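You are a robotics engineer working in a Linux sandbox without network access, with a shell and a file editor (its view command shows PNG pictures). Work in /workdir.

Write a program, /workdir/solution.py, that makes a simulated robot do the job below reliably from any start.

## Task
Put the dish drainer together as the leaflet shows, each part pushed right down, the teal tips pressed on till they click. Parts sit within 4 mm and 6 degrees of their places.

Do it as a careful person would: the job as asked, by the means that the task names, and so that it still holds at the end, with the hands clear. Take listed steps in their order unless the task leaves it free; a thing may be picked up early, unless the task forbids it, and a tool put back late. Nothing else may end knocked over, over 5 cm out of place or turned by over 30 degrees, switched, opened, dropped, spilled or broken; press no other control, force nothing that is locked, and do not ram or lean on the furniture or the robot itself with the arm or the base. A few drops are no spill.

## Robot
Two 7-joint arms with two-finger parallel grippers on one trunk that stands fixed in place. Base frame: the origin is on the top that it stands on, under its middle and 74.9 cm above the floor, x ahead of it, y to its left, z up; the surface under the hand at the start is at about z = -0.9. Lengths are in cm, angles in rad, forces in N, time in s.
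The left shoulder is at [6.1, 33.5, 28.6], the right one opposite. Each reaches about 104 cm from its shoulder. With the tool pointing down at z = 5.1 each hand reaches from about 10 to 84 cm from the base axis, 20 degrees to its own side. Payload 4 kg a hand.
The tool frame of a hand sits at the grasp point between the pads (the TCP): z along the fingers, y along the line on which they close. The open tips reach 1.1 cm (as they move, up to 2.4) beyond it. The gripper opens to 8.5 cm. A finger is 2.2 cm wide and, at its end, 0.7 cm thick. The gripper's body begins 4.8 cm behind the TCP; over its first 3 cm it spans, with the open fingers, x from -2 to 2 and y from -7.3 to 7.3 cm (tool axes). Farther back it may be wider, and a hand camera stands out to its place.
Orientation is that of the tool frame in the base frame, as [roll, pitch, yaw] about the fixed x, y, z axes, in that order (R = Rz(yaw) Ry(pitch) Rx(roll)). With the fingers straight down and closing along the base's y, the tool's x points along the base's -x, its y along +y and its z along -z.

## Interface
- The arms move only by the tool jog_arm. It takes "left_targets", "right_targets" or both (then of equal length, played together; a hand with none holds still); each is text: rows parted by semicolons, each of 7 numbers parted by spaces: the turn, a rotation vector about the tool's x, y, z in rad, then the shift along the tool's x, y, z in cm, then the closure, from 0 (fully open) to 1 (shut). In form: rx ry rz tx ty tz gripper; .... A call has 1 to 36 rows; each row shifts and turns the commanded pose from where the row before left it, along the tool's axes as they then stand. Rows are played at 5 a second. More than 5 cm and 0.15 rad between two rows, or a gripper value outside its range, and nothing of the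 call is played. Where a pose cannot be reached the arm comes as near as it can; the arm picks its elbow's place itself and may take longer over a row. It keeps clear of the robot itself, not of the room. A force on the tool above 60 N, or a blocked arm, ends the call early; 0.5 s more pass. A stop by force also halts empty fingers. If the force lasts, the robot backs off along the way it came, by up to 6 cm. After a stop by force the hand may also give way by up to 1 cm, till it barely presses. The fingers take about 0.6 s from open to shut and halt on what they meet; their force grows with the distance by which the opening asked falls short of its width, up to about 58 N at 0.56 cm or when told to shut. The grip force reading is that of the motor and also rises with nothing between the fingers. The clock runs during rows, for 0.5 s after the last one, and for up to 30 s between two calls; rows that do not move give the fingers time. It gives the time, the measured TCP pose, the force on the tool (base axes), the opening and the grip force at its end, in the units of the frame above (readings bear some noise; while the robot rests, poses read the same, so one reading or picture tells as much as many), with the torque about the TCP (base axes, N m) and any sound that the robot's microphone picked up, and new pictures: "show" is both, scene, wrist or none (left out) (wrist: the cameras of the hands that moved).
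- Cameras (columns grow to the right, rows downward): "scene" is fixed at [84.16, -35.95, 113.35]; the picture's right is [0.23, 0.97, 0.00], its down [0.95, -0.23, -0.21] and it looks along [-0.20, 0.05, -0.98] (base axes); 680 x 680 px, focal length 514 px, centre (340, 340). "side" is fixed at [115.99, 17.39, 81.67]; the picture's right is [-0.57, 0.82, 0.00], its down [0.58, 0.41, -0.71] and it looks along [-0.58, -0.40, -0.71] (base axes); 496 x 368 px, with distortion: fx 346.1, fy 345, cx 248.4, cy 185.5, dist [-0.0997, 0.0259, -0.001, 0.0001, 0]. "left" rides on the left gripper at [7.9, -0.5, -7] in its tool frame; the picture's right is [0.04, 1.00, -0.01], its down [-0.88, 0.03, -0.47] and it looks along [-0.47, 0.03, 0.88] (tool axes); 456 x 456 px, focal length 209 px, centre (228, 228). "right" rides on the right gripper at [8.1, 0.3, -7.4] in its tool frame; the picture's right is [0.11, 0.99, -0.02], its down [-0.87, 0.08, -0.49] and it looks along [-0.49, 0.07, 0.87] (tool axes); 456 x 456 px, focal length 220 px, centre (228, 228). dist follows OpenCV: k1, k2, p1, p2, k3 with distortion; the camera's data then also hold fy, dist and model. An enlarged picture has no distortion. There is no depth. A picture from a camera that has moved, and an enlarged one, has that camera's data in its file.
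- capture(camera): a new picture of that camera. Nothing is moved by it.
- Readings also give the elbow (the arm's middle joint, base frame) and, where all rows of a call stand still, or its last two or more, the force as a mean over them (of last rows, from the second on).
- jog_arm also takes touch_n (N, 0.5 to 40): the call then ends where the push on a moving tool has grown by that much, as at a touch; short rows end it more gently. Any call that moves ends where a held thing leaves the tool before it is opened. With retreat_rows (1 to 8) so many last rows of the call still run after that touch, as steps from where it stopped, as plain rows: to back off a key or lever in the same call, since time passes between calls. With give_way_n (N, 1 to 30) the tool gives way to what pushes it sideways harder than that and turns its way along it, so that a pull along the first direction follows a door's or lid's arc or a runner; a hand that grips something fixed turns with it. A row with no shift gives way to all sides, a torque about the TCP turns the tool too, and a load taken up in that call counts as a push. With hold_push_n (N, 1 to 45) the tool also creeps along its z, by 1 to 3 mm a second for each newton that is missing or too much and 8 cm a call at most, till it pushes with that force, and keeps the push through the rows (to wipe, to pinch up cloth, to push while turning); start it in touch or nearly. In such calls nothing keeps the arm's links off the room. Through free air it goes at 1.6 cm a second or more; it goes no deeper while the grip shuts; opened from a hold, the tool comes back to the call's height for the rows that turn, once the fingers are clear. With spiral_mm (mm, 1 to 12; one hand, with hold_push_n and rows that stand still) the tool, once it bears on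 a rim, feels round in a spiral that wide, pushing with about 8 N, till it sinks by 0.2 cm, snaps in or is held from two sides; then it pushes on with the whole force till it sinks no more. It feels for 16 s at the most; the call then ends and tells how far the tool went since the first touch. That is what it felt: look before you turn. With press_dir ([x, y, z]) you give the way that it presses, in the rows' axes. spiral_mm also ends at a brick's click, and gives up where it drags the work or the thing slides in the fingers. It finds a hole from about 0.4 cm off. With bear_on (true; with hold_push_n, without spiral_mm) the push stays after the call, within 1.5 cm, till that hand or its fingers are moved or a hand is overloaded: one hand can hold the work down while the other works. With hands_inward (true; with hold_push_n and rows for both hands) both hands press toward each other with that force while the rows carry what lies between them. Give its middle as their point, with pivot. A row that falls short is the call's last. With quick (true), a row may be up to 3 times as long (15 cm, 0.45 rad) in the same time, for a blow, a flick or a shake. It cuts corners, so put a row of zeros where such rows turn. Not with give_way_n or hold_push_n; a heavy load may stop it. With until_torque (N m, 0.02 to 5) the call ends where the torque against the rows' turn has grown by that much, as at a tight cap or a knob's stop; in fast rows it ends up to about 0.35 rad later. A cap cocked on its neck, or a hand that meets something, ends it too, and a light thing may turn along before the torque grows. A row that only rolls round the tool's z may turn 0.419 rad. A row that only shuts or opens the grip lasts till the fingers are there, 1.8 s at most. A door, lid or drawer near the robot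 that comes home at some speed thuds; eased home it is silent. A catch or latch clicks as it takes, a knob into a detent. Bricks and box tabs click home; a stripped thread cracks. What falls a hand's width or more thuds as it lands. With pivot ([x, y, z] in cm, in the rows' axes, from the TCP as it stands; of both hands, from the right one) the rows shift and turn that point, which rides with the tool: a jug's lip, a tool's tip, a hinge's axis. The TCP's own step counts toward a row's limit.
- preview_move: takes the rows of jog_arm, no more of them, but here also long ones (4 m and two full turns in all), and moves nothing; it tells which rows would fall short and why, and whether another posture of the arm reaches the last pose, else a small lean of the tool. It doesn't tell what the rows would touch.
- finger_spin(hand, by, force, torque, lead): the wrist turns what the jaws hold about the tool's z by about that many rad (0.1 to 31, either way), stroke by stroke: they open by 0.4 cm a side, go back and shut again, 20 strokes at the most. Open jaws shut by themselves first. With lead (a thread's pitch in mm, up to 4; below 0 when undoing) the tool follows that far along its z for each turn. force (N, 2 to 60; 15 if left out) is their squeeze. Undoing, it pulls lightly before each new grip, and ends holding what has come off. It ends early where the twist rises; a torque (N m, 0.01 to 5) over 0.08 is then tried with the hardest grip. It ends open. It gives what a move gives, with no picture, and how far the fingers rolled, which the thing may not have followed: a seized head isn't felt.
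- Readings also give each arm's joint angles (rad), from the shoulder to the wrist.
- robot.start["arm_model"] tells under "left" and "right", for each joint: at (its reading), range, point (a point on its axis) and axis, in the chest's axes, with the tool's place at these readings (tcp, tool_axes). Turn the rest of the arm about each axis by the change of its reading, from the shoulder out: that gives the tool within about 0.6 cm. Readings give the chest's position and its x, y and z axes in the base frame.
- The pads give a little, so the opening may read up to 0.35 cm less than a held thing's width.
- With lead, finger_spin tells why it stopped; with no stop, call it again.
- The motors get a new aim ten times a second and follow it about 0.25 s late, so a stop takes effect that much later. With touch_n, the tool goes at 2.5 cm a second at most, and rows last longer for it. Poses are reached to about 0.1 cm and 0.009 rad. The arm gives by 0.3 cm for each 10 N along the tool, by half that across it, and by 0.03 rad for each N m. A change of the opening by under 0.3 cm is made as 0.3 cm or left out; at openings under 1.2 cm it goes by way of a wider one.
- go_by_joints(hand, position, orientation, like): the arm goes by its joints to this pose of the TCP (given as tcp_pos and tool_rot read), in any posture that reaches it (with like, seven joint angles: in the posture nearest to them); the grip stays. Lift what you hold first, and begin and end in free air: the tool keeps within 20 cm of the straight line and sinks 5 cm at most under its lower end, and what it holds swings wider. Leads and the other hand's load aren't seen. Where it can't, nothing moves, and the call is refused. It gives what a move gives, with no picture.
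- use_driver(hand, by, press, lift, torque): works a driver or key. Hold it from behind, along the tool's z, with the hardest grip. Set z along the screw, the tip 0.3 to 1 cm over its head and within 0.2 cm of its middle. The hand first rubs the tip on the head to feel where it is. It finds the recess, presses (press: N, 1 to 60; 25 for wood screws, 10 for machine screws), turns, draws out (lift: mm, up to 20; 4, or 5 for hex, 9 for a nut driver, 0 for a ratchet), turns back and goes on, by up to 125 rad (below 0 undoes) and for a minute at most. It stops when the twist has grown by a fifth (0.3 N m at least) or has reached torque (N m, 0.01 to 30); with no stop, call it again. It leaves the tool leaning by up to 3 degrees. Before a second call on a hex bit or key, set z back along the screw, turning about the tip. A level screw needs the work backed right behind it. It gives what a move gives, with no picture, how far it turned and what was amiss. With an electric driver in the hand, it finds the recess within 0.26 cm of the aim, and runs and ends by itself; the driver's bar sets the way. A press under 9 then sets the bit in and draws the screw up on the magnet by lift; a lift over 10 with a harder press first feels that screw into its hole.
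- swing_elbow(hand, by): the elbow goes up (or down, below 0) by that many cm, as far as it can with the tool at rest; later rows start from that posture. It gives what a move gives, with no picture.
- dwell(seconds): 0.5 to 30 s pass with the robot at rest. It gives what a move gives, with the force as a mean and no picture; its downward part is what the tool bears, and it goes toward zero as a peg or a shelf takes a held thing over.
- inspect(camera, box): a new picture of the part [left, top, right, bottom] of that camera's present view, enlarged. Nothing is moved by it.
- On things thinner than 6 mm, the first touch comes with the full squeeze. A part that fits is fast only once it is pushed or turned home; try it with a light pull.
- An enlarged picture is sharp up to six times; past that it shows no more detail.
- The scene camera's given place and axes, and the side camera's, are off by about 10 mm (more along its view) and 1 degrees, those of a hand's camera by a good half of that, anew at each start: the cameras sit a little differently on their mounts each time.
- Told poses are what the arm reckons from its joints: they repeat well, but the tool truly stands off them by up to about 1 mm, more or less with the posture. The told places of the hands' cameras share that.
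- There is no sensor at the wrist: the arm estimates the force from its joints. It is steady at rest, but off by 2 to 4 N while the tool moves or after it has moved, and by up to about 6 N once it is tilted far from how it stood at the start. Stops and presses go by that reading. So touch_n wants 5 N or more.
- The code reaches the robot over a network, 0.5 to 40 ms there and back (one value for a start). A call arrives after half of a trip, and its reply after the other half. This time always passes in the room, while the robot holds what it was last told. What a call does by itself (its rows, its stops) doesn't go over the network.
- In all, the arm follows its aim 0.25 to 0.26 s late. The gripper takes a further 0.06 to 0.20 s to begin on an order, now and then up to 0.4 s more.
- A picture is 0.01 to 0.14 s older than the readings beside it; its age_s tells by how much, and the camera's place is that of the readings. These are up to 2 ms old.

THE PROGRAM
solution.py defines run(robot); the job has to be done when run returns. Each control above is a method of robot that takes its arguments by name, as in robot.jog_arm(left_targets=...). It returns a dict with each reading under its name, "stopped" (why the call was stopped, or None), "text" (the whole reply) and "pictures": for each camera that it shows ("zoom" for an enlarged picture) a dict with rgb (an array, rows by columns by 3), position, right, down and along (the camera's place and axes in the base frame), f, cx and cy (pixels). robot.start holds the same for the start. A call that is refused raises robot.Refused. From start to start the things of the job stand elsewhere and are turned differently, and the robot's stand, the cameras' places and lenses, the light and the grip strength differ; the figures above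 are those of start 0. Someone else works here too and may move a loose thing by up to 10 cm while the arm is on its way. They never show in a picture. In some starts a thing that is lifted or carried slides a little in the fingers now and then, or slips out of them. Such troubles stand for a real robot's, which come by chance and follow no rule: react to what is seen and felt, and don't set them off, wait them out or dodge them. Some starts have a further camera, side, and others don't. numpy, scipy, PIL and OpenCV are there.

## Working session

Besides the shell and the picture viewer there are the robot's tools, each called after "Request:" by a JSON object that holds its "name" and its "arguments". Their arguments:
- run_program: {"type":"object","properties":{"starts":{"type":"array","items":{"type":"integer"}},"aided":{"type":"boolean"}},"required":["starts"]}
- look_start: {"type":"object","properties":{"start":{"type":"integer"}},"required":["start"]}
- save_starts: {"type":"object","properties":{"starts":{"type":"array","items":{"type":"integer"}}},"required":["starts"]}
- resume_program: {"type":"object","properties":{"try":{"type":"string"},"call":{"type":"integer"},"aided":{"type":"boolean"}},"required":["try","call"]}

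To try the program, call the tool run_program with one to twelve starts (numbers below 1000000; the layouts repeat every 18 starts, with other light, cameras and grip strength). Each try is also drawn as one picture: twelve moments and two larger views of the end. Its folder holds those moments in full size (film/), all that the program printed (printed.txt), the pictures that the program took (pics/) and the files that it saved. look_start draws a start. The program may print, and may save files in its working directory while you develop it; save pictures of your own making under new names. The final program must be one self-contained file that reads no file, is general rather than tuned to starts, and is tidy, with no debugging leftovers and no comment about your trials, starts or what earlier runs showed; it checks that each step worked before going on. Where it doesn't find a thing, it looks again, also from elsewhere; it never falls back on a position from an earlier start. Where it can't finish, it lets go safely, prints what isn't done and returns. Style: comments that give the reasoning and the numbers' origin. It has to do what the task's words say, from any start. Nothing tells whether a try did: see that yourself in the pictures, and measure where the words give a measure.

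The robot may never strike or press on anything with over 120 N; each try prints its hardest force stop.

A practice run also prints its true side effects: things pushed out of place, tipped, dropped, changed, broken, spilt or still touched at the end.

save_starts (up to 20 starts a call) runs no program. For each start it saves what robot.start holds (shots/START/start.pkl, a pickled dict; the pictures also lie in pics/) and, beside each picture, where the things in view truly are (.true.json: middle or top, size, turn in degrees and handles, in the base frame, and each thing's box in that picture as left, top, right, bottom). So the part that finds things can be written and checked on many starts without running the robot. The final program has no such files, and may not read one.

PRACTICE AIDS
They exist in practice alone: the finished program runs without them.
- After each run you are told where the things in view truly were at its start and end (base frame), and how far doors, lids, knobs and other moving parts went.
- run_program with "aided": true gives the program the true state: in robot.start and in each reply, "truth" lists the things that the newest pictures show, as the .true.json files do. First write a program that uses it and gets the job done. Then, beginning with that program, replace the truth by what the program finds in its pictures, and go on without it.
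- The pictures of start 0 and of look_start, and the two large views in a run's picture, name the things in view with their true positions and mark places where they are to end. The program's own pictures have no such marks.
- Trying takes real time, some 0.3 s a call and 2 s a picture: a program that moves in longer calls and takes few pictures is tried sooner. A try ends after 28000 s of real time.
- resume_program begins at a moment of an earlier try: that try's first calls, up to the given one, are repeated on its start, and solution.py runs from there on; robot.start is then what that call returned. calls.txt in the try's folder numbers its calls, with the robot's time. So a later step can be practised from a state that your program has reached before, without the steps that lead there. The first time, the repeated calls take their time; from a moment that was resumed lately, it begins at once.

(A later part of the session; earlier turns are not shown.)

```bash
cd /workdir; ls src dev; wc -l src/*; cat src/i_job.py
```

```text
dev:
a.py
build.sh
calls.py
common.py
crop.py
crop2.py
dims.py
dims2.py
drift.py
drift2.py
ed.py
ev.sh
found.py
hooks.py
lat.py
lat2.py
leafH.pkl
lint.py
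mont.py
off.py
resume.py
see.py
see2.py
show.sh
strokes.py
sum.py
t1.py
t10.py
t11.py
t12.py
t13.py
t14.py
t15.py
t16.py
t17.py
t18.py
t19.py
t2.py
t20.py
t21.py
t22.py
t23.py
t3.py
t4.py
t5.py
t6.py
t7.py
t8.py
t9.py
t_ik.py
tips.py
tips2.py
touch.py
tr.py
x1.py
x2.py
x3.py
x4.py
x5.py
x6.py
xlib.py

src:
0_about.py
a_geometry.py
b_models.py
c_views.py
d_scene.py
e_search.py
f_robot.py
g_survey.py
h_plan.py
i_job.py
    16 src/0_about.py
   209 src/a_geometry.py
   180 src/b_models.py
   139 src/c_views.py
   222 src/d_scene.py
   170 src/e_search.py
   368 src/f_robot.py
   363 src/g_survey.py
   276 src/h_plan.py
   530 src/i_job.py
  2473 total


# --------------------------------------------------------------------------
# The job.
# --------------------------------------------------------------------------

# Push fits take up to 36 N, but the pads slip from 18 to 30 N on, so the hardest pushes go onto a part's top.
LIGHT_PUSH, FIRM = 12, 20   # N; enough to start a tip on its peg, and the least that other parts get
GRIPPED, TAMPED = 31, 44    # N; the most through the pads, and the most from above
CLICKED = 0.15              # a tip has clicked by the time it is this near home, unless the pads have slipped
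HOVER = 0.7                 # the gap at which a held part is lined up with its place
ATTEMPTS = 12               # for each place; a fallen part may take three


class Job:
    """The assembly, from the first look to the last."""

    def __init__(self, robot):
        self.scene = Scene()
        self.rig = Rig(robot, self.scene)
        self.survey, self.planner = Survey(self.rig), Planner(self.rig)
        self.places = self.scene.places
        self.worker = None      # the arm that is at work while the other watches
        self.held = None        # the plan by which a part is being held
        self.doubt = None       # a spot where things are not as they were believed to be
        self.hold = GRIPPED     # the push that the pads are trusted with

    # ---- The course of the job

    def assemble(self):
        """Fill the places in their order, until a last look finds every part at home."""
        self.survey.begin()
        self.steady_divider()
        for _ in range(3):
            for place in self.places:
                self.fill(place)
            self.look_over()
            if all(place.part for place in self.places):
                return

    def steady_divider(self):
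        """Put the divider into its stand if it leans on the outside of it, where a jolt of the tray would topple it."""
        for part, tray in zip(self.scene.loose("divider"), self.scene.all("peg tray")):
            if tilt_of(part.frame) > 0.07 and not has_fallen(part.frame):      # the slot allows 0.06 rad
                stand = Place("divider", (*STAND, TRAY_FLOOR), 0, 1.85, tray=tray)
                with contextlib.suppress(Trouble):
                    self.fill(stand, attempts=3)
                    stand.part.place = None

    def fill(self, place, attempts=ATTEMPTS):
        """Keep at a place, through mishaps, until its part is at home."""
        for _ in range(attempts):
            if place.part:
                return
            try:
                self.attempt(place.on if place.on and not place.on.part else place)
            except Trouble as trouble:
                print(f"Trying anew, as {trouble}.")
                D("TROUBLE", trouble)
                if isinstance(trouble, OutOfReach):
                    self.worker = None      # so that both arms set out from their home postures
        if not place.part:
            raise Trouble(f"a {place.kind} could not be fitted")

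    def attempt(self, place):
        """Do the next thing that brings a part nearer to its place."""
        scene, retry = self.scene, self.held
        self.recover()
        loose = scene.loose(place.kind)
        started = [part for part in loose if place.holds(scene, part.frame, askew=0.7)]
        if started and not self.held and self.wants_tamping(started[0], place):
            place.tamped = True
            # A tip that has not clicked stands 2.5 to 4 mm high.
            return self.check(started[0], place, 0.35 if self.tamp(started[0], place) else 0.17)
        if not self.held:
            # What has fallen onto the base goes first, before the others fence it in.
            strays = [part for part in loose if scene.floor(scene.centre(part)[None])[0] > scene.table + 1]
            self.take(self.choose(place, started or strays or loose), place)
        if self.held.detour or self.held.part.kind != place.kind:
            return self.put_aside() if self.held is retry else self.set_down(self.held.goal @ self.held.put)
        part, place.tried, place.tamped = self.held.part, True, False
        try:
            home = self.insert(place)
        except Trouble:
            if self.held is retry and self.holding():   # it failed twice in this grasp
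                self.planner.shunned.append(retry.goal @ retry.put)
                self.put_aside()
                if place.on:    # the fault may lie with the part that it goes onto
                    place.on.reopen()
            raise
        self.let_go()
        # Parts that are right down measure within 1 mm of it, and the small tips within 2; others get tamped.
        return self.check(part, place, -1 if not home else 0.2 if part.kind == "tip" else 0.11)

    def wants_tamping(self, part, place):
        """Whether a part that stands high in its place is to be pressed down, rather than taken off again.

        A fit grips from its very mouth, and pulling at the part would lift what it stands in.
        Only the holder is broad enough to be resting loosely on a rim instead.
        """
        on_rim = part.kind == "holder" and place.height(self.scene, part.frame) > place.depth * self.scene.scale - 0.2
        return place.holds(self.scene, part.frame) and not (on_rim and place.tamped)

    def holding(self):
        """Whether the fingers still have something between them; the thinnest wall is 0.28 cm."""
        return self.held is not None and self.held.arm.opening > 0.15

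    def recover(self):
        """Lift the hands clear after a mishap, and find out anew where things are."""
        if self.held:
            self.held.arm.grip(0)   # a stop halts the fingers, even if nothing is left between them
        if self.held and not self.holding():
            D("  DROPPED at", self.held.arm.tool[:3, 3])
            self.doubt = (self.rig.frame_of(self.held.part) @ self.scene.middle(self.held.part.kind))[:3, 3]
            self.scene.things.remove(self.held.part)
            self.held = None
        for arm in self.rig.arms.values():
            try:
                self.lift(arm)
            except OutOfReach:
                self.survey.park(arm)
        if self.doubt is not None:
            spot, self.doubt, self.worker = self.doubt, None, None
            self.survey.recount(spot)
            D("  missing", {kind: self.survey.missing(kind) for kind in KIT if self.survey.missing(kind)})

    def look_over(self):
        """Look at the whole drainer from several sides, and reopen any place whose part is not at home."""
        scene, self.worker = self.scene, None
        arm = self.rig.nearest(scene.base.frame[:3, 3])[0]
        points = self.points(scene.base, *(place.part for place in self.places))
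        views = self.survey.views_from(arm, SEARCH_STATIONS, points, 0.06)
        self.survey.follow_base(views)
        for place in self.places[::-1]:
            part = place.part
            # A tip hides its peg's top, and so tells for both.
            covered = part.kind == "peg" and any(other.on is place and other.part for other in self.places)
            if not covered and self.seating(part, place, views) > 0.35:
                print(f"A {part.kind} is not at home.")
                D("  FINAL", part.kind)
                place.reopen()
                self.doubt = part.frame[:3, 3]

    def finish(self):
        """Put down what is held, take the hands away, and tell what is left to do."""
        steps = [self.put_aside] * self.holding()
        for arm in self.rig.arms.values():
            steps += [functools.partial(self.lift, arm)] * bool(self.scene.things)
            steps += [functools.partial(self.survey.park, arm)]
        for step in steps:
            try:
                step()
            except Trouble as trouble:
                print(f"While clearing up, {trouble}.")
        left = collections.Counter(place.kind for place in self.places if not place.part)
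        print("Not fitted: " + ", ".join(f"{count} x {kind}" for kind, count in left.items()) if left
              else "The dish drainer is put together.")

    # ---- Getting about

    def points(self, *things):
        return np.concatenate([self.scene.shape(thing, self.rig.frame_of(thing)).corners() for thing in things])

    def load(self, arm):
        return self.held.part if self.held and self.held.arm is arm else None

    def lift(self, arm):
        """Go straight up till hand and load are clear, slowly at first to leave a socket."""
        rise = (self.planner.lifted(arm.aim, self.load(arm)) - arm.aim)[2, 3]
        if rise > 0.5:
            arm.move(raised(arm.aim, min(rise, 2.5)), pace=0.8)
        if rise > 2.5:
            arm.move(arm.within_reach(raised(arm.aim, rise - 2.5)), pace=2.5)

    def carry(self, arm, tool):
        """Take the load, just clear of everything, to above a tool pose."""
        self.lift(arm)
        height = arm.aim[2, 3]      # it turns with the hand upright, which keeps the joints off their ends
        path = arm.path([upright(arm.aim, height), upright(tool, height), raised(tool, height - tool[2, 3])], pace=3)
        arm.move(*(arm.within_reach(self.planner.lifted(step, self.load(arm))) for step in path), pace=3.5, rest=1)

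    def engage(self, plan, place):
        """Make a plan's arm the worker, and send the other to where it is out of the way and can watch."""
        watcher = self.rig.other(plan.arm)
        if plan.arm is not self.worker:
            self.survey.park(watcher)
            self.survey.park(plan.arm)
            self.worker = plan.arm
        if plan.detour:
            self.survey.park(watcher)
        else:
            self.post_watcher(plan, place, self.planner.lifted(self.rig.frame_of(plan.part) @ plan.pick))

    def post_watcher(self, plan, place, *by_way_of):
        """Have the other arm look at a place, clear of the worker's way there."""
        watcher = self.rig.other(plan.arm)
        home, up = place.frame(self.scene), pose((place.depth * self.scene.scale + HOVER) * UP)
        tool = self.home_tool(place) if self.held else home @ plan.put
        lookout = self.planner.lookout(watcher, plan.part, up @ home, [*by_way_of, up @ tool])
        if length((lookout - watcher.aim)[:3, 3]) > 1:
            D("  lookout", len(by_way_of), lookout[:3, 3])
            watcher.travel(lookout, OVER_LEAFLET, opening=WIDE)

    def reach_for(self, arm, tool):
        """Bring the wide open hand to above a pose; from afar, over the leaflet."""
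        arm.asked_opening = WIDE
        if arm.aim[2, 3] > OVER_LEAFLET - 3:
            arm.travel(arm.within_reach(self.planner.lifted(tool)), OVER_LEAFLET)
        else:
            self.carry(arm, tool)

    # ---- Taking a part

    def plans(self, goal, parts):
        """Ways to get on with one of the parts, ever less welcome; None for each that is not possible."""
        scene, direct = self.scene, self.planner.plan(parts, goal)
        if direct and direct.cost < AWKWARD:
            yield direct
        self.worker, spot = None, functools.cache(self.survey.free_spot)
        for rank, part in itertools.product((0, 1), parts):
            D("  RELAY", rank)
            relay = self.planner.relay(part, goal, spot(self.rig.nearest(scene.centre(part))[rank]))
            if relay:   # it is of no use if taking the part is the awkward bit
                yield direct if direct and direct.cost < relay.cost + 3 else relay
        yield direct
        in_the_way = [other for part in parts for other in scene.loose() if other not in parts
                      and scene.shape(part).distance(scene.balls([other], 1)[:, :3]).min() < 2.5]
        for part in parts + in_the_way:
            D("  REMOVAL", part.kind)
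            for remove in [self.planner.removal] + [self.planner.rough_removal] * (part.kind == "tip"):
                yield remove(part, spot(self.rig.nearest(scene.centre(part))[0]))

    def choose(self, place, parts):
        """Plan to take one of the parts to its place or, failing that, something to a free spot first."""
        for part in parts:      # one that was measured a millimetre too low would leave the fingers no room
            part.frame = raised(part.frame, np.clip(-self.scene.above_floor(part), 0, 0.3 * has_fallen(part.frame)))
        plan = next(filter(None, self.plans(place.frame(self.scene), parts)), None)
        if not plan:
            self.doubt = (parts[0] if parts else self.scene.base).frame[:3, 3]
            raise Trouble(f"no {place.kind} was found that can be taken")
        D("=== PLAN", (self.places + [place]).index(place), plan.part.kind, plan.arm.side, "cost %.1f" % plan.cost, "at", plan.part.frame[:3, 3], "lean %.2f %.2f" % tuple(np.arccos(np.clip([-(plan.part.frame @ plan.pick)[2, 2], -(plan.goal @ plan.put)[2, 2]], -1, 1))), "open %.1f" % plan.opening, plan.grasp.contact)
        return plan._replace(detour=not place.holds(self.scene, plan.goal))

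    def take(self, plan, place):
        """Look at a part from above and again from close by, since it may be moved meanwhile, and grip it."""
        scene, arm, part = self.scene, plan.arm, plan.part
        self.engage(plan, place)
        self.doubt = scene.centre(part)
        self.planner.shunned.append(part.frame @ plan.pick)     # until it has worked
        self.reach_for(arm, before(part.frame @ plan.pick))
        views = self.rig.look(arm.side, self.points(part), 2)
        self.verify(part, views, views)
        if not self.survey.fresh:
            self.verify_neighbours(part, arm)
        near = before(part.frame @ plan.pick)
        arm.move(arm.within_reach(self.planner.lifted(near)), opening=plan.opening, rest=2)
        if arm.lower(near) < 0.4:
            latest = self.rig.look(arm.side, self.points(part), 2)
            self.verify(part, latest + views, latest)
        tool, self.survey.fresh = part.frame @ plan.pick, False
        if (length((arm.tool - near)[:3, 3]) > 0.5 or arm.lower(before(tool, 0)) > 0.4
                or arm.lower(tool, -tool[:3, 2]) > 0.3):
            raise Trouble(f"the hand met something on its way down to the {part.kind}")
        if has_fallen(part.frame):      # every tenth of a millimetre counts here, so feel for the floor
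< truncated lines 351-356 >
...) > plan.grasp.slack:
            arm.grip(plan.opening)
            arm.move(before(tool, 0), pace=1)
            raise Trouble(f"the fingers missed the {part.kind}")
        # The fingers draw the part onto their middle; along the pads it stays where it was.
        part.frame = pose((inverse(arm.tool) @ tool)[:3, 3] * [1, 0, 1]) @ inverse(plan.pick)
        part.hand, self.held, self.doubt = arm.side, plan, None
        self.planner.shunned.pop()

    def verify(self, part, views, latest):
        """Refine a loose part's pose; one view tells little along its line of sight, so it may only move a little."""
        last = part.frame
        self.scene.fit({part: settling(part, 0.03, 0.003, 0.002, 0.01)}, views, [0.4] + FROM_NEAR)
        share, count = self.scene.match(part, latest)
        D("pre-grasp", round(share, 2), count, (part.frame - last)[:3, 3], turn_of(part.frame @ inverse(last)))
        # A glint can take half of the edges from one view, so it only overrules a search if it shows next to none.
        gone = count >= 15 and share < (0.3 if self.survey.fresh else FOUND)
        if gone and self.survey.fresh:
            self.scene.things.remove(part)
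        if gone or length(((part.frame - last) @ self.scene.middle(part.kind))[:3, 3]) > 0.7:
            raise Trouble(f"the {part.kind} is no longer where it was")

    def verify_neighbours(self, part, arm):
        """See that the parts among which the hand is to go down still stand where the plan took them to be."""
        scene = self.scene
        around = [other for other in scene.loose()
                  if other is not part and length((other.frame - part.frame)[:2, 3]) < 14]
        views = self.rig.look(arm.side, self.points(*around), 2) if around else []
        for other in around:
            last = other.frame
            share, count = scene.fit({other: settling(other, 0.03)}, views, [0.4] + FROM_NEAR[:2])[other]
            other.frame = last
            if count >= 40 and share < 0.4:
                raise Trouble(f"a {other.kind} near the {part.kind} has been moved")

    # ---- Fitting a held part

    def insert(self, place):
        """Put the held part into its place and push. Returns whether that seemed to take it home."""
        scene, plan = self.scene, self.held
        arm, height, is_tip = plan.arm, place.depth * scene.scale + HOVER, place.kind == "tip"
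        if arm is not self.worker:
            self.engage(plan, place)
        for _ in range(3):      # the base may be moved while the arm is on its way
            home = place.frame(scene)
            self.carry(arm, home @ plan.put)
            self.post_watcher(plan, place)
            self.watch_base()
            if length((place.frame(scene) - home)[:3, 3]) < 1:
                break
        self.sight(place)
        for aside in [(0, 0), (0, 0), (0.15, 0), (-0.15, 0), (0, 0.12), (0, -0.12)]:
            for _ in range(3):
                arm.move(raised(self.home_tool(place), height), pace=1.5, rest=1)
                self.sight(place)
                if length((self.home_tool(place) - arm.tool)[:2, 3]) < 0.25:
                    break
            home = pose((*aside, 0)) @ self.home_tool(place)
            arm.move(raised(home, height))
            clicks = self.rig.clicks
            short = self.press(arm, home, place, gripped=True)
            fast = not is_tip or self.rig.clicks > clicks
            # A tip that has slipped in the pads and sprung back up is off its peg's middle, and would topple.
            sprung = not fast and short < min(CLICKED, (arm.tool - home)[2, 3] - 0.3)
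            # A tip rests on its peg until it clicks; the other parts have to be well past their mouths.
            if short < height - HOVER + (0.2 if is_tip else -0.5) and not sprung:
                return fast
            D("  RETRY")
            arm.move(raised(home, height), pace=0.5)
        raise Trouble(f"the {place.kind} does not go in")

    def both_views(self, points, finest=None):
        """Pictures from both hands. The worker's comes first, so that fits go by its reckoning."""
        return [view for arm in (self.worker, self.rig.other(self.worker))
                for view in self.rig.look(arm.side, points, 3, finest)]

    def watch_base(self):
        """Follow the base with both cameras; if it is not at its place, over their whole fields."""
        if not (self.survey.follow_base(self.both_views(self.points(self.scene.base)))
                or self.survey.follow_base(self.both_views(None, finest=0.13))):
            self.doubt = self.scene.base.frame[:3, 3]
            raise Trouble("the base is no longer where it was")

    def home_tool(self, place):
        """The tool pose that has the held part at home."""
        part = self.held.part
        return place.frame(self.scene, self.rig.frame_of(part)) @ inverse(part.frame)

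    def sight(self, place):
        """Measure the part in the hand and its place in the same two pictures, so that most errors cancel."""
        scene, part, host = self.scene, self.held.part, place.host(self.scene)
        points = np.r_[self.points(part), [raised(place.frame(scene), place.depth - 2)[:3, 3]]]
        views = self.both_views(points)
        contact, believed = pose(self.held.grasp.contact), part.frame

        def play(slide, swivel):    # between flat pads a part can only slide and swivel
            return np.array([slide, 0.03, slide, 0.02, swivel, 0.01]), inverse(part.frame) @ contact

        def fit_all(reaches, hunt=()):
            free = {host: leeway(0.2, 0.05, 0.02, 0.02), scene.base: leeway(0.3, 0.05, 1e-4, 0.01),
                    part: play(0.2, 0.06)}
            return scene.fit(free, views, reaches, sway=0.1, hunt=hunt)

        result = fit_all([0.4] + FROM_NEAR, [part])
        # It may have slid by more than a fit can follow. So it is tried all over the pads, and
        # another pose wins if it shows clearly more edges.
        fits = [(evidence(*result[part]) + 3 + 0.05 * result[part][1], part.frame)]
        for x, z, swivel in itertools.product((-1, 0, 1), (-1.6, -0.8, 0, 0.8), (-0.17, 0.17)):
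            part.frame = about(contact, pose((x, 0, z), (0, swivel, 0))) @ believed
            fits.append((evidence(*scene.fit({part: play(0.35, 0.12)}, views, [0.2], hunt=[part])[part]), part.frame))
        part.frame = max(fits, key=lambda fit: fit[0])[1]
        if part.frame is not fits[0][1]:
            D("  SLID", result[part], fits[0][0], max(fit[0] for fit in fits))
            result = fit_all(FROM_NEAR)
        D("  sight", len(views), self.worker.opening, *["%s %.2f/%d" % (t.kind, *result[t]) for t in result], (inverse(contact) @ part.frame @ inverse(believed) @ contact)[:3, 3].round(2), turn_of(part.frame @ inverse(believed)))
        if result[host][0] < FOUND * showing(host):
            self.doubt = host.frame[:3, 3]
            raise Trouble(f"the {host.kind} is not seen where it was")
        if result[part][0] < FOUND:
            part.frame = believed
            raise Trouble(f"the {part.kind} is not seen in the hand")

    def press(self, arm, home, place, gripped):
        """Come down onto the work and push ever harder, till it is home or the pads slip.

        Returns how far the tool stays above the home pose.
        """
        clicks, is_tip, most = self.rig.clicks, place.kind == "tip", self.hold if gripped else TAMPED
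        # A tip is so short that it cocks easily. It is spared the jolt of a stop by touch, and gets finer steps.
        start, step = (min((arm.aim - home)[2, 3], place.depth), 2.5) if is_tip else (-1.5, 7)
        short = arm.lower(raised(home, start), pace=0.3) + start
        slipped = CLICKED if is_tip and gripped else min(short, 0) - 0.5
        D("  touch %.2f" % short, (arm.tool - home)[:3, 3], arm.reading("force"))
        for _ in range(40):
            # While the work yields, the force asked must not run ahead of the one that is felt.
            arm.bear(min(np.clip(arm.reading("force")[2] + 1, 0, arm.push) + step, most))
            last, short = short, (arm.tool - home)[2, 3]
            D("  push %.0f" % arm.push, (arm.tool - home)[:3, 3], arm.reading("force"), arm.opening, turn_of(arm.tool @ inverse(home)))
            if is_tip:
                over = self.rig.clicks > clicks or arm.push > LIGHT_PUSH and short > place.depth + 0.2
                if gripped and short < slipped and not over:
                    self.hold = max(min(arm.reading("force")[2], arm.push) - 5, LIGHT_PUSH)
            else:
                over = gripped and arm.push > FIRM and short < 0.12
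            if over or not arm.push or short < slipped or arm.push == most and short > last - 0.1:
                break
        arm.ease(0 if is_tip else 5)    # with less, the force reading's error could draw a light fit up again
        D("  ease %.1f" % arm.push, (arm.tool - home)[:3, 3], arm.reading("force"))
        if self.held and not self.holding():
            raise Trouble(f"the {place.kind} has left the fingers")
        return short

    def let_go(self):
        """Open the fingers a little and draw them back along themselves."""
        arm, part = self.held.arm, self.held.part
        part.frame, part.hand = self.rig.frame_of(part), None
        arm.grip(max(self.held.grasp.width, arm.opening) + LET_GO)
        self.held, self.doubt = None, part.frame[:3, 3]     # until it has been seen there
        arm.move(before(arm.aim, 0), before(arm.aim, 1.3), pace=1.1)
        arm.move(arm.within_reach(raised(self.planner.lifted(arm.aim), 2.5)), pace=3)
        arm.grip(WIDE)

    def tamp(self, part, place):
        """Press a part that is not fully home on its top with the finger tips. Returns as insert does."""
        scene = self.scene
        opening = 4.6 * scene.scale if part.kind == "holder" else 0     # one finger on each long wall
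        top = pointing_down((0, 0, HEIGHT[part.kind] * scene.scale + finger_reach(opening) + 0.3), np.pi / 2)
        plan = self.planner.plan([part], place.frame(scene), ways=[Grasp(0, top, UP, opening)])
        D("=== TAMP", (self.places + [place]).index(place), part.kind, plan and plan.arm.side)
        if not plan:
            raise Trouble(f"the top of the {part.kind} cannot be reached")
        self.engage(plan, place)
        self.reach_for(plan.arm, plan.goal @ plan.put)
        self.post_watcher(plan, place)
        self.check(part, place, -1)
        arm, clicks, home = plan.arm, self.rig.clicks, raised(place.frame(scene) @ plan.put, -0.3)
        if part.kind in ("divider", *ROUND_KINDS) and tilt_of(part.frame) * HEIGHT[part.kind] > 0.2:
            self.straighten(arm, part, place)
        if self.rig.clicks == clicks:
            self.poise(arm, home, opening)
            self.press(arm, home, place, gripped=False)
        arm.move(raised(self.planner.lifted(arm.aim), 2.5), pace=2)
        arm.grip(WIDE)
        return place.kind != "tip" or self.rig.clicks > clicks

    def poise(self, arm, tool, opening):
        """Bring the empty hand to above a pose. Closing fingers reach farther down, so they get room for that."""
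        arm.move(raised(self.planner.lifted(arm.aim), 2), raised(self.planner.lifted(tool), 2))
        arm.move(opening=opening, rest=3)
        arm.move(self.planner.lifted(tool), pace=1, rest=1)

    def straighten(self, arm, part, place):
        """Pinch a part that stands askew from the side toward which it leans, and push it down so held."""
        scene, goal = self.scene, place.frame(self.scene)
        (*_, level), _, width, _ = pinches(part.kind)[0][0]
        leaning = part.frame[:2, 2] if part.kind in ROUND_KINDS else goal[:2, 1]
        outward = arm.bearing(goal[:3, 3])
        home = pointing_down(goal[:3, 3] + (level * scene.scale + finger_reach(width) - DEPTHS[part.kind][0]) * UP,
                             outward + wrap(2 * (np.arctan2(*leaning[::-1]) - outward) + np.pi) / 2)
        D("=== STRAIGHTEN", tilt_of(part.frame))
        self.poise(arm, home, 4)
        if arm.lower(raised(home, place.height(scene, part.frame))) < 0.3:
            arm.grip(0)
            self.press(arm, home, place, gripped=True)
            arm.grip(4)
        arm.move(self.planner.lifted(home), pace=1.1)

    def seating(self, part, place, views):
        """How high a part stands in its place, 1 cm off its axis; infinitely, if it is not seen there."""
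        scene = self.scene
        share = self.survey.fit_seated(part, place, views)[0]
        D("  CHECK %.2f" % share, 0, (inverse(place.frame(scene, part.frame)) @ part.frame @ scene.middle(part.kind) - scene.middle(part.kind))[:3, 3], "tilt %.3f" % tilt_of(part.frame), part.kind, "base", scene.base.frame[:3, 3])
        # Half of the divider's edges are lost against the holder's dark inside.
        seen = share > FOUND * (0.5 if part.kind == "divider" else 1) and place.holds(scene, part.frame)
        return place.height(scene, part.frame) + tilt_of(part.frame) if seen else np.inf

    def check(self, part, place, allowed):
        """See that a part stands in its place, and count it as fitted if it is no higher than allowed."""
        scene = self.scene
        high = np.clip(place.height(scene, part.frame), 0, place.depth)
        self.watch_base()
        part.frame = raised(place.frame(scene, part.frame), high)
        high = self.seating(part, place, self.both_views(self.points(part)))
        if high == np.inf:
            self.doubt = part.frame[:3, 3]
            raise Trouble(f"the {part.kind} does not stand in its place")
        self.doubt = None
        if high < allowed:
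            part.frame, part.place, place.part = place.frame(scene, part.frame), place, part

    # ---- Putting a part down

    def set_down(self, tool):
        """Lower the held part onto the table, where the tool has about this pose, and let go."""
        arm = self.held.arm
        self.carry(arm, tool)
        short = arm.lower(raised(tool, 1))
        if short < 0.3:
            short = arm.lower(raised(tool, -1.5), pace=0.15) - 1.5
        D("  set down", short)
        arm.move(raised(arm.aim, 0.2), pace=0.2)    # takes the touch's push off
        self.let_go()

    def put_aside(self):
        """Put the held part on a free spot just as it is held, to take it afresh or to give up."""
        plan, self.worker = self.held, None
        self.lift(plan.arm)
        spot = self.survey.free_spot(plan.arm)
        turn = pointing_down(spot, plan.arm.bearing(spot)) @ plan.part.frame
        self.set_down(plan.arm.within_reach(self.planner.resting(plan.part, spot, turn) @ inverse(plan.part.frame)))


def run(robot):
    """Do the job; however it ends, leave the hands empty and clear, and tell what is not done."""
    job = Job(robot)
    try:
        job.assemble()
    except Trouble as trouble:
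        print(f"Giving up, as {trouble}.")
    finally:
        job.finish()
```

```bash
cd /workdir; cat src/b_models.py
```

```text
# --------------------------------------------------------------------------
# The kit and the hand. The measures were taken from enlarged pictures and are
# given for a base 30 cm long; the whole kit shares one scale, found at run time.
# Each thing's origin is in the middle of its foot, with z up.
# --------------------------------------------------------------------------

FLOOR = 1.4                                         # the base's inner floor, which all parts stand on
HOOP_XS = [-12.8 + 2.8 * i for i in range(6)]       # its six pairs of hoop sockets
HOOP_Y, HOOP_SPAN, WIRE = 3.0, 4.0, 0.4             # their middle line, half span and the wire's radius
PEG_XS, PEG_Y = [-12.0 + 5.5 * i for i in range(4)], -6.6
SEAT_X, SEAT_Y = 10.0, 3.0                          # the frame that takes the holder
STAND = 5.53, -7.0                                  # the slot for the divider on its tray
HOLDER_FLOOR, PEG_SHOULDER, TRAY_FLOOR = 0.4, 8.5, 0.5
HEIGHT = {"low hoop": 6.9, "tall hoop": 10.4, "holder": 8.5, "divider": 10.55, "peg": 9.35, "tip": 1.8}

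KIT = {"holder": 1, "tall hoop": 3, "low hoop": 3, "divider": 1, "peg": 4, "tip": 4}    # most telling first
TRAYS = ("hoop tray", "peg tray")
FLAT_KINDS = ("base", *TRAYS)
TEAL_KINDS = ("holder", "low hoop", "tip")
ROUND_KINDS = ("peg", "tip")


def _socket(x, y, foot, top, bore, outer, look):
    """A sleeve; its dark bore begins under a chamfer 1.2 mm deep."""
    return [rod((x, y, foot), (x, y, top), outer, look), rod((x, y, foot), (x, y, top - 0.12), bore, HOLE)]


def _walls(x, y, half_x, half_y, thick, foot, top, look):
    return [wall for s in (-1, 1) for wall in (
        box((x - half_x, y + s * half_y, foot), (x + half_x, y + s * (half_y - thick), top), look),
        box((x + s * half_x, y - half_y + thick, foot), (x + s * (half_x - thick), y + half_y - thick, top), look))]


def _base():
    """A slab with a rim, the holder's frame, and the sockets for hoops and pegs."""
    solids = [box((-15, -10, 0), (15, 10, FLOOR), LIGHT)]
    solids += _walls(0, 0, 14.97, 9.97, 0.4, FLOOR, 1.87, LIGHT)
    solids += _walls(SEAT_X, SEAT_Y, 3.15, 4.85, 0.28, FLOOR, 2.56, LIGHT)
    for x, side in itertools.product(HOOP_XS, (-1, 1)):
        solids += _socket(x, HOOP_Y + side * HOOP_SPAN, FLOOR, 3.0, 0.42, 0.8, LIGHT)
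    for x in PEG_XS:
        solids += _socket(x, PEG_Y, FLOOR, 3.2, 0.62, 1.0, LIGHT)
    return solids


def _tray():
    return [box((-10.4, -11.2, 0), (10.4, 11.2, TRAY_FLOOR), WOOD), *_walls(0, 0, 10.6, 11.37, 0.47, 0, 1.42, WOOD)]


def _hoop_tray():
    return _tray() + [solid for x in (-6.22, 0, 6.22) for y in (-9.32, -1.32, 1.32, 9.32)
                      for solid in _socket(x, y, TRAY_FLOOR, 2.2, 0.4, 0.8, WOOD)]


def _peg_tray():
    stand = _walls(*STAND, 3.05, 0.67, 0.42, TRAY_FLOOR, 2.35, WOOD)
    return _tray() + stand + [solid for y in (-7.5, -2.5, 2.5, 7.5)
                              for solid in _socket(-7.03, y, TRAY_FLOOR, 2.15, 0.62, 1.02, WOOD)]


def _hoop(height, look):
    """A wire arch in the x-z plane, its bends made of four straight pieces each."""
    bend, angle = 1.6, np.linspace(0, np.pi / 2, 5)
    corner = np.c_[HOOP_SPAN - bend + bend * np.cos(angle), 0 * angle, height - WIRE - bend + bend * np.sin(angle)]
    line = np.r_[[[HOOP_SPAN, 0, 0]], corner, corner[::-1] * [-1, 1, 1], [[-HOOP_SPAN, 0, 0]]]
    return [rod(start, end, WIRE, look) for start, end in zip(line, line[1:])]


def _holder():
    """An open box, with a pair of ribs in each long wall to guide the divider."""
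    ribs = [box((s * 2.52, t * 0.26, HOLDER_FLOOR), (s * 2.12, t * 0.53, 7.83), TEAL)
            for s in (-1, 1) for t in (-1, 1)]
    return (_walls(0, 0, 2.8, 4.5, 0.28, 0, HEIGHT["holder"], TEAL) + ribs
            + [box((-2.52, -4.22, 0), (2.52, 4.22, HOLDER_FLOOR), TEAL)])


SHAPES = {kind: Shape.of(solids) for kind, solids in {
    "base": _base(),
    "hoop tray": _hoop_tray(),
    "peg tray": _peg_tray(),
    "low hoop": _hoop(HEIGHT["low hoop"], TEAL),
    "tall hoop": _hoop(HEIGHT["tall hoop"], BLACK),
    "holder": _holder(),
    "divider": [box((-2.45, -0.2, 0), (2.45, 0.2, 8.2), BLACK),
                box((-1.37, -0.2, 8.2), (1.37, 0.2, HEIGHT["divider"]), BLACK)],
    "peg": [rod((0, 0, 0), (0, 0, PEG_SHOULDER), 0.6, BLACK),
            rod((0, 0, PEG_SHOULDER), (0, 0, HEIGHT["peg"]), 0.39, BLACK)],
    "tip": [rod((0, 0, 0), (0, 0, 1.4), 0.85, TEAL), rod((0, 0, 0.85), (0, 0, 0.05), 0.45, HOLE),
            rod((0, 0, 1.4), (0, 0, HEIGHT["tip"]), 0.5, TEAL)],
    # The wide open finger tips in the tool frame: black rubber on a grey plate.
    "pads": [box((-1.1, s * inner, -2.64), (1.1, s * outer, 1.11), look)
             for s in (-1, 1) for inner, outer, look in ((4.265, 4.465, BLACK), (4.465, 5.0, LIGHT))],
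}.items()}


def finger_reach(opening):
    """How far the finger tips stand beyond the TCP: they swing on links 5.75 cm long."""
    return np.sqrt(5.75 ** 2 - (opening / 2 - 0.57) ** 2) - 3.3


def hand_shape(opening, camera):
    """Gripper, cameras and wrist in the tool frame; camera is the hand camera's pose in it."""
    pad, tip = opening / 2, finger_reach(opening)
    swing = np.arcsin(3.7 / 5.75) - np.arcsin((pad - 0.57) / 5.75)
    knuckle = np.array([0, pad + 0.75, tip - 4.45])
    outer = knuckle + [0, 1.8, -0.65]
    crank = apply(pose((0, 3.06, -8.35), (swing, 0, 0)), [0, 3.15, -0.41])
    solids = []
    for s in (np.array([1, 1, 1]), np.array([1, -1, 1])):
        solids += [box(s * [-1.1, pad, tip - 3.75], s * [1.1, pad + 0.8, tip], ROUGH),
                   box(s * [-0.8, pad + 0.5, tip - 4.4], s * [0.8, pad + 1.45, tip - 0.6], ROUGH),
                   rod(s * [0, 1.32, -7.75], s * (knuckle + [0, 0, 0.5]), 0.65, ROUGH, 1.95),
                   rod(s * knuckle, s * (outer + [0, 0.5, -0.2]), 0.65, ROUGH, 1.5),
                   rod(s * outer, s * (crank + 0.12 * (crank - outer)), 0.65, ROUGH, 1.6)]
    housing = apply(camera, [[0, 0, -0.2], [0, 0, -3.2]])
    return Shape.of(solids + [
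        box((-1.6, -2.8, -8.5), (1.6, 2.8, -4.8), ROUGH),           # palm
        rod((0, 0, -8.3), (0, 0, -31), 3.9, ROUGH),                 # body and wrist
        rod(*housing, 1.6, ROUGH, 1.6),
        rod(housing[1], (3, 0, -11), 0.8, ROUGH),                   # the camera's bracket
        box((3, -4.8, -15.8), (8.2, 4.8, -12), ROUGH),              # sensor head above it
        box((-5.7, -2.5, -10.5), (-3, 2.5, -6.4), ROUGH)])          # box on the far side


class Thing:
    """A part of the kit, the base or a tray, where it is believed to be."""

    def __init__(self, kind, frame):
        self.kind, self.frame = kind, frame
        self.hand = None    # while a hand holds it, frame is relative to that hand's tool
        self.place = None   # the Place it sits in, once it is fitted


class Place:
    """Where a part belongs: on the base, on the part in another place, or on a tray. It goes in by depth."""

    def __init__(self, kind, spot, yaw, depth, on=None, tray=None):
        self.kind, self.spot, self.yaw, self.depth, self.on, self.tray = kind, np.array(spot), yaw, depth, on, tray
        self.part, self.tried, self.tamped = None, False, False

    def host(self, scene):
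        return self.on.part if self.on else self.tray or scene.base

    def frame(self, scene, like=None):
        """The part's pose when home; of the poses that look the same, the one nearest to like."""
        frame = self.host(scene).frame @ pose(self.spot * scene.scale, (0, 0, self.yaw))
        if like is None:
            return frame
        off = yaw_of(inverse(frame) @ like)
        return frame @ turned(z=off if self.kind in ROUND_KINDS else np.pi * round(off / np.pi))

    def height(self, scene, frame):
        return (frame - self.frame(scene))[2, 3]

    def reopen(self):
        """Count its part as loose again."""
        self.part.place = None
        self.part = None

    def holds(self, scene, frame, askew=None):
        """Whether a part at this pose is in this place or on its mouth; a tip can jam at 30 degrees."""
        off, askew = inverse(self.frame(scene, frame)) @ frame, askew or (0.7 if self.kind == "tip" else 0.2)
        return (length(off[:2, 3]) < 0.5 and -0.5 < off[2, 3] < self.depth * scene.scale + 0.3
                and length(turn_of(off)) < askew)


def leaflet():
    """The places in the order of the leaflet's steps 2 to 7 (step 1 is the base itself).

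    The hoops are fitted from the holder's end outward, which leaves one side of each free.
    """
    hoops = [Place("low hoop" if i >= 3 else "tall hoop", (HOOP_XS[i], HOOP_Y, FLOOR), np.pi / 2, 1.6)
             for i in (5, 4, 3, 2, 1, 0)]
    holder = Place("holder", (SEAT_X, SEAT_Y, FLOOR), 0, 1.16)
    divider = Place("divider", (0, 0, HOLDER_FLOOR), 0, 7.43, holder)
    pegs = [Place("peg", (x, PEG_Y, FLOOR), 0, 1.8) for x in PEG_XS]
    tips = [Place("tip", (0, 0, PEG_SHOULDER), 0, 0.85, peg) for peg in pegs]
    return [*hoops, holder, divider, *pegs, *tips]
```

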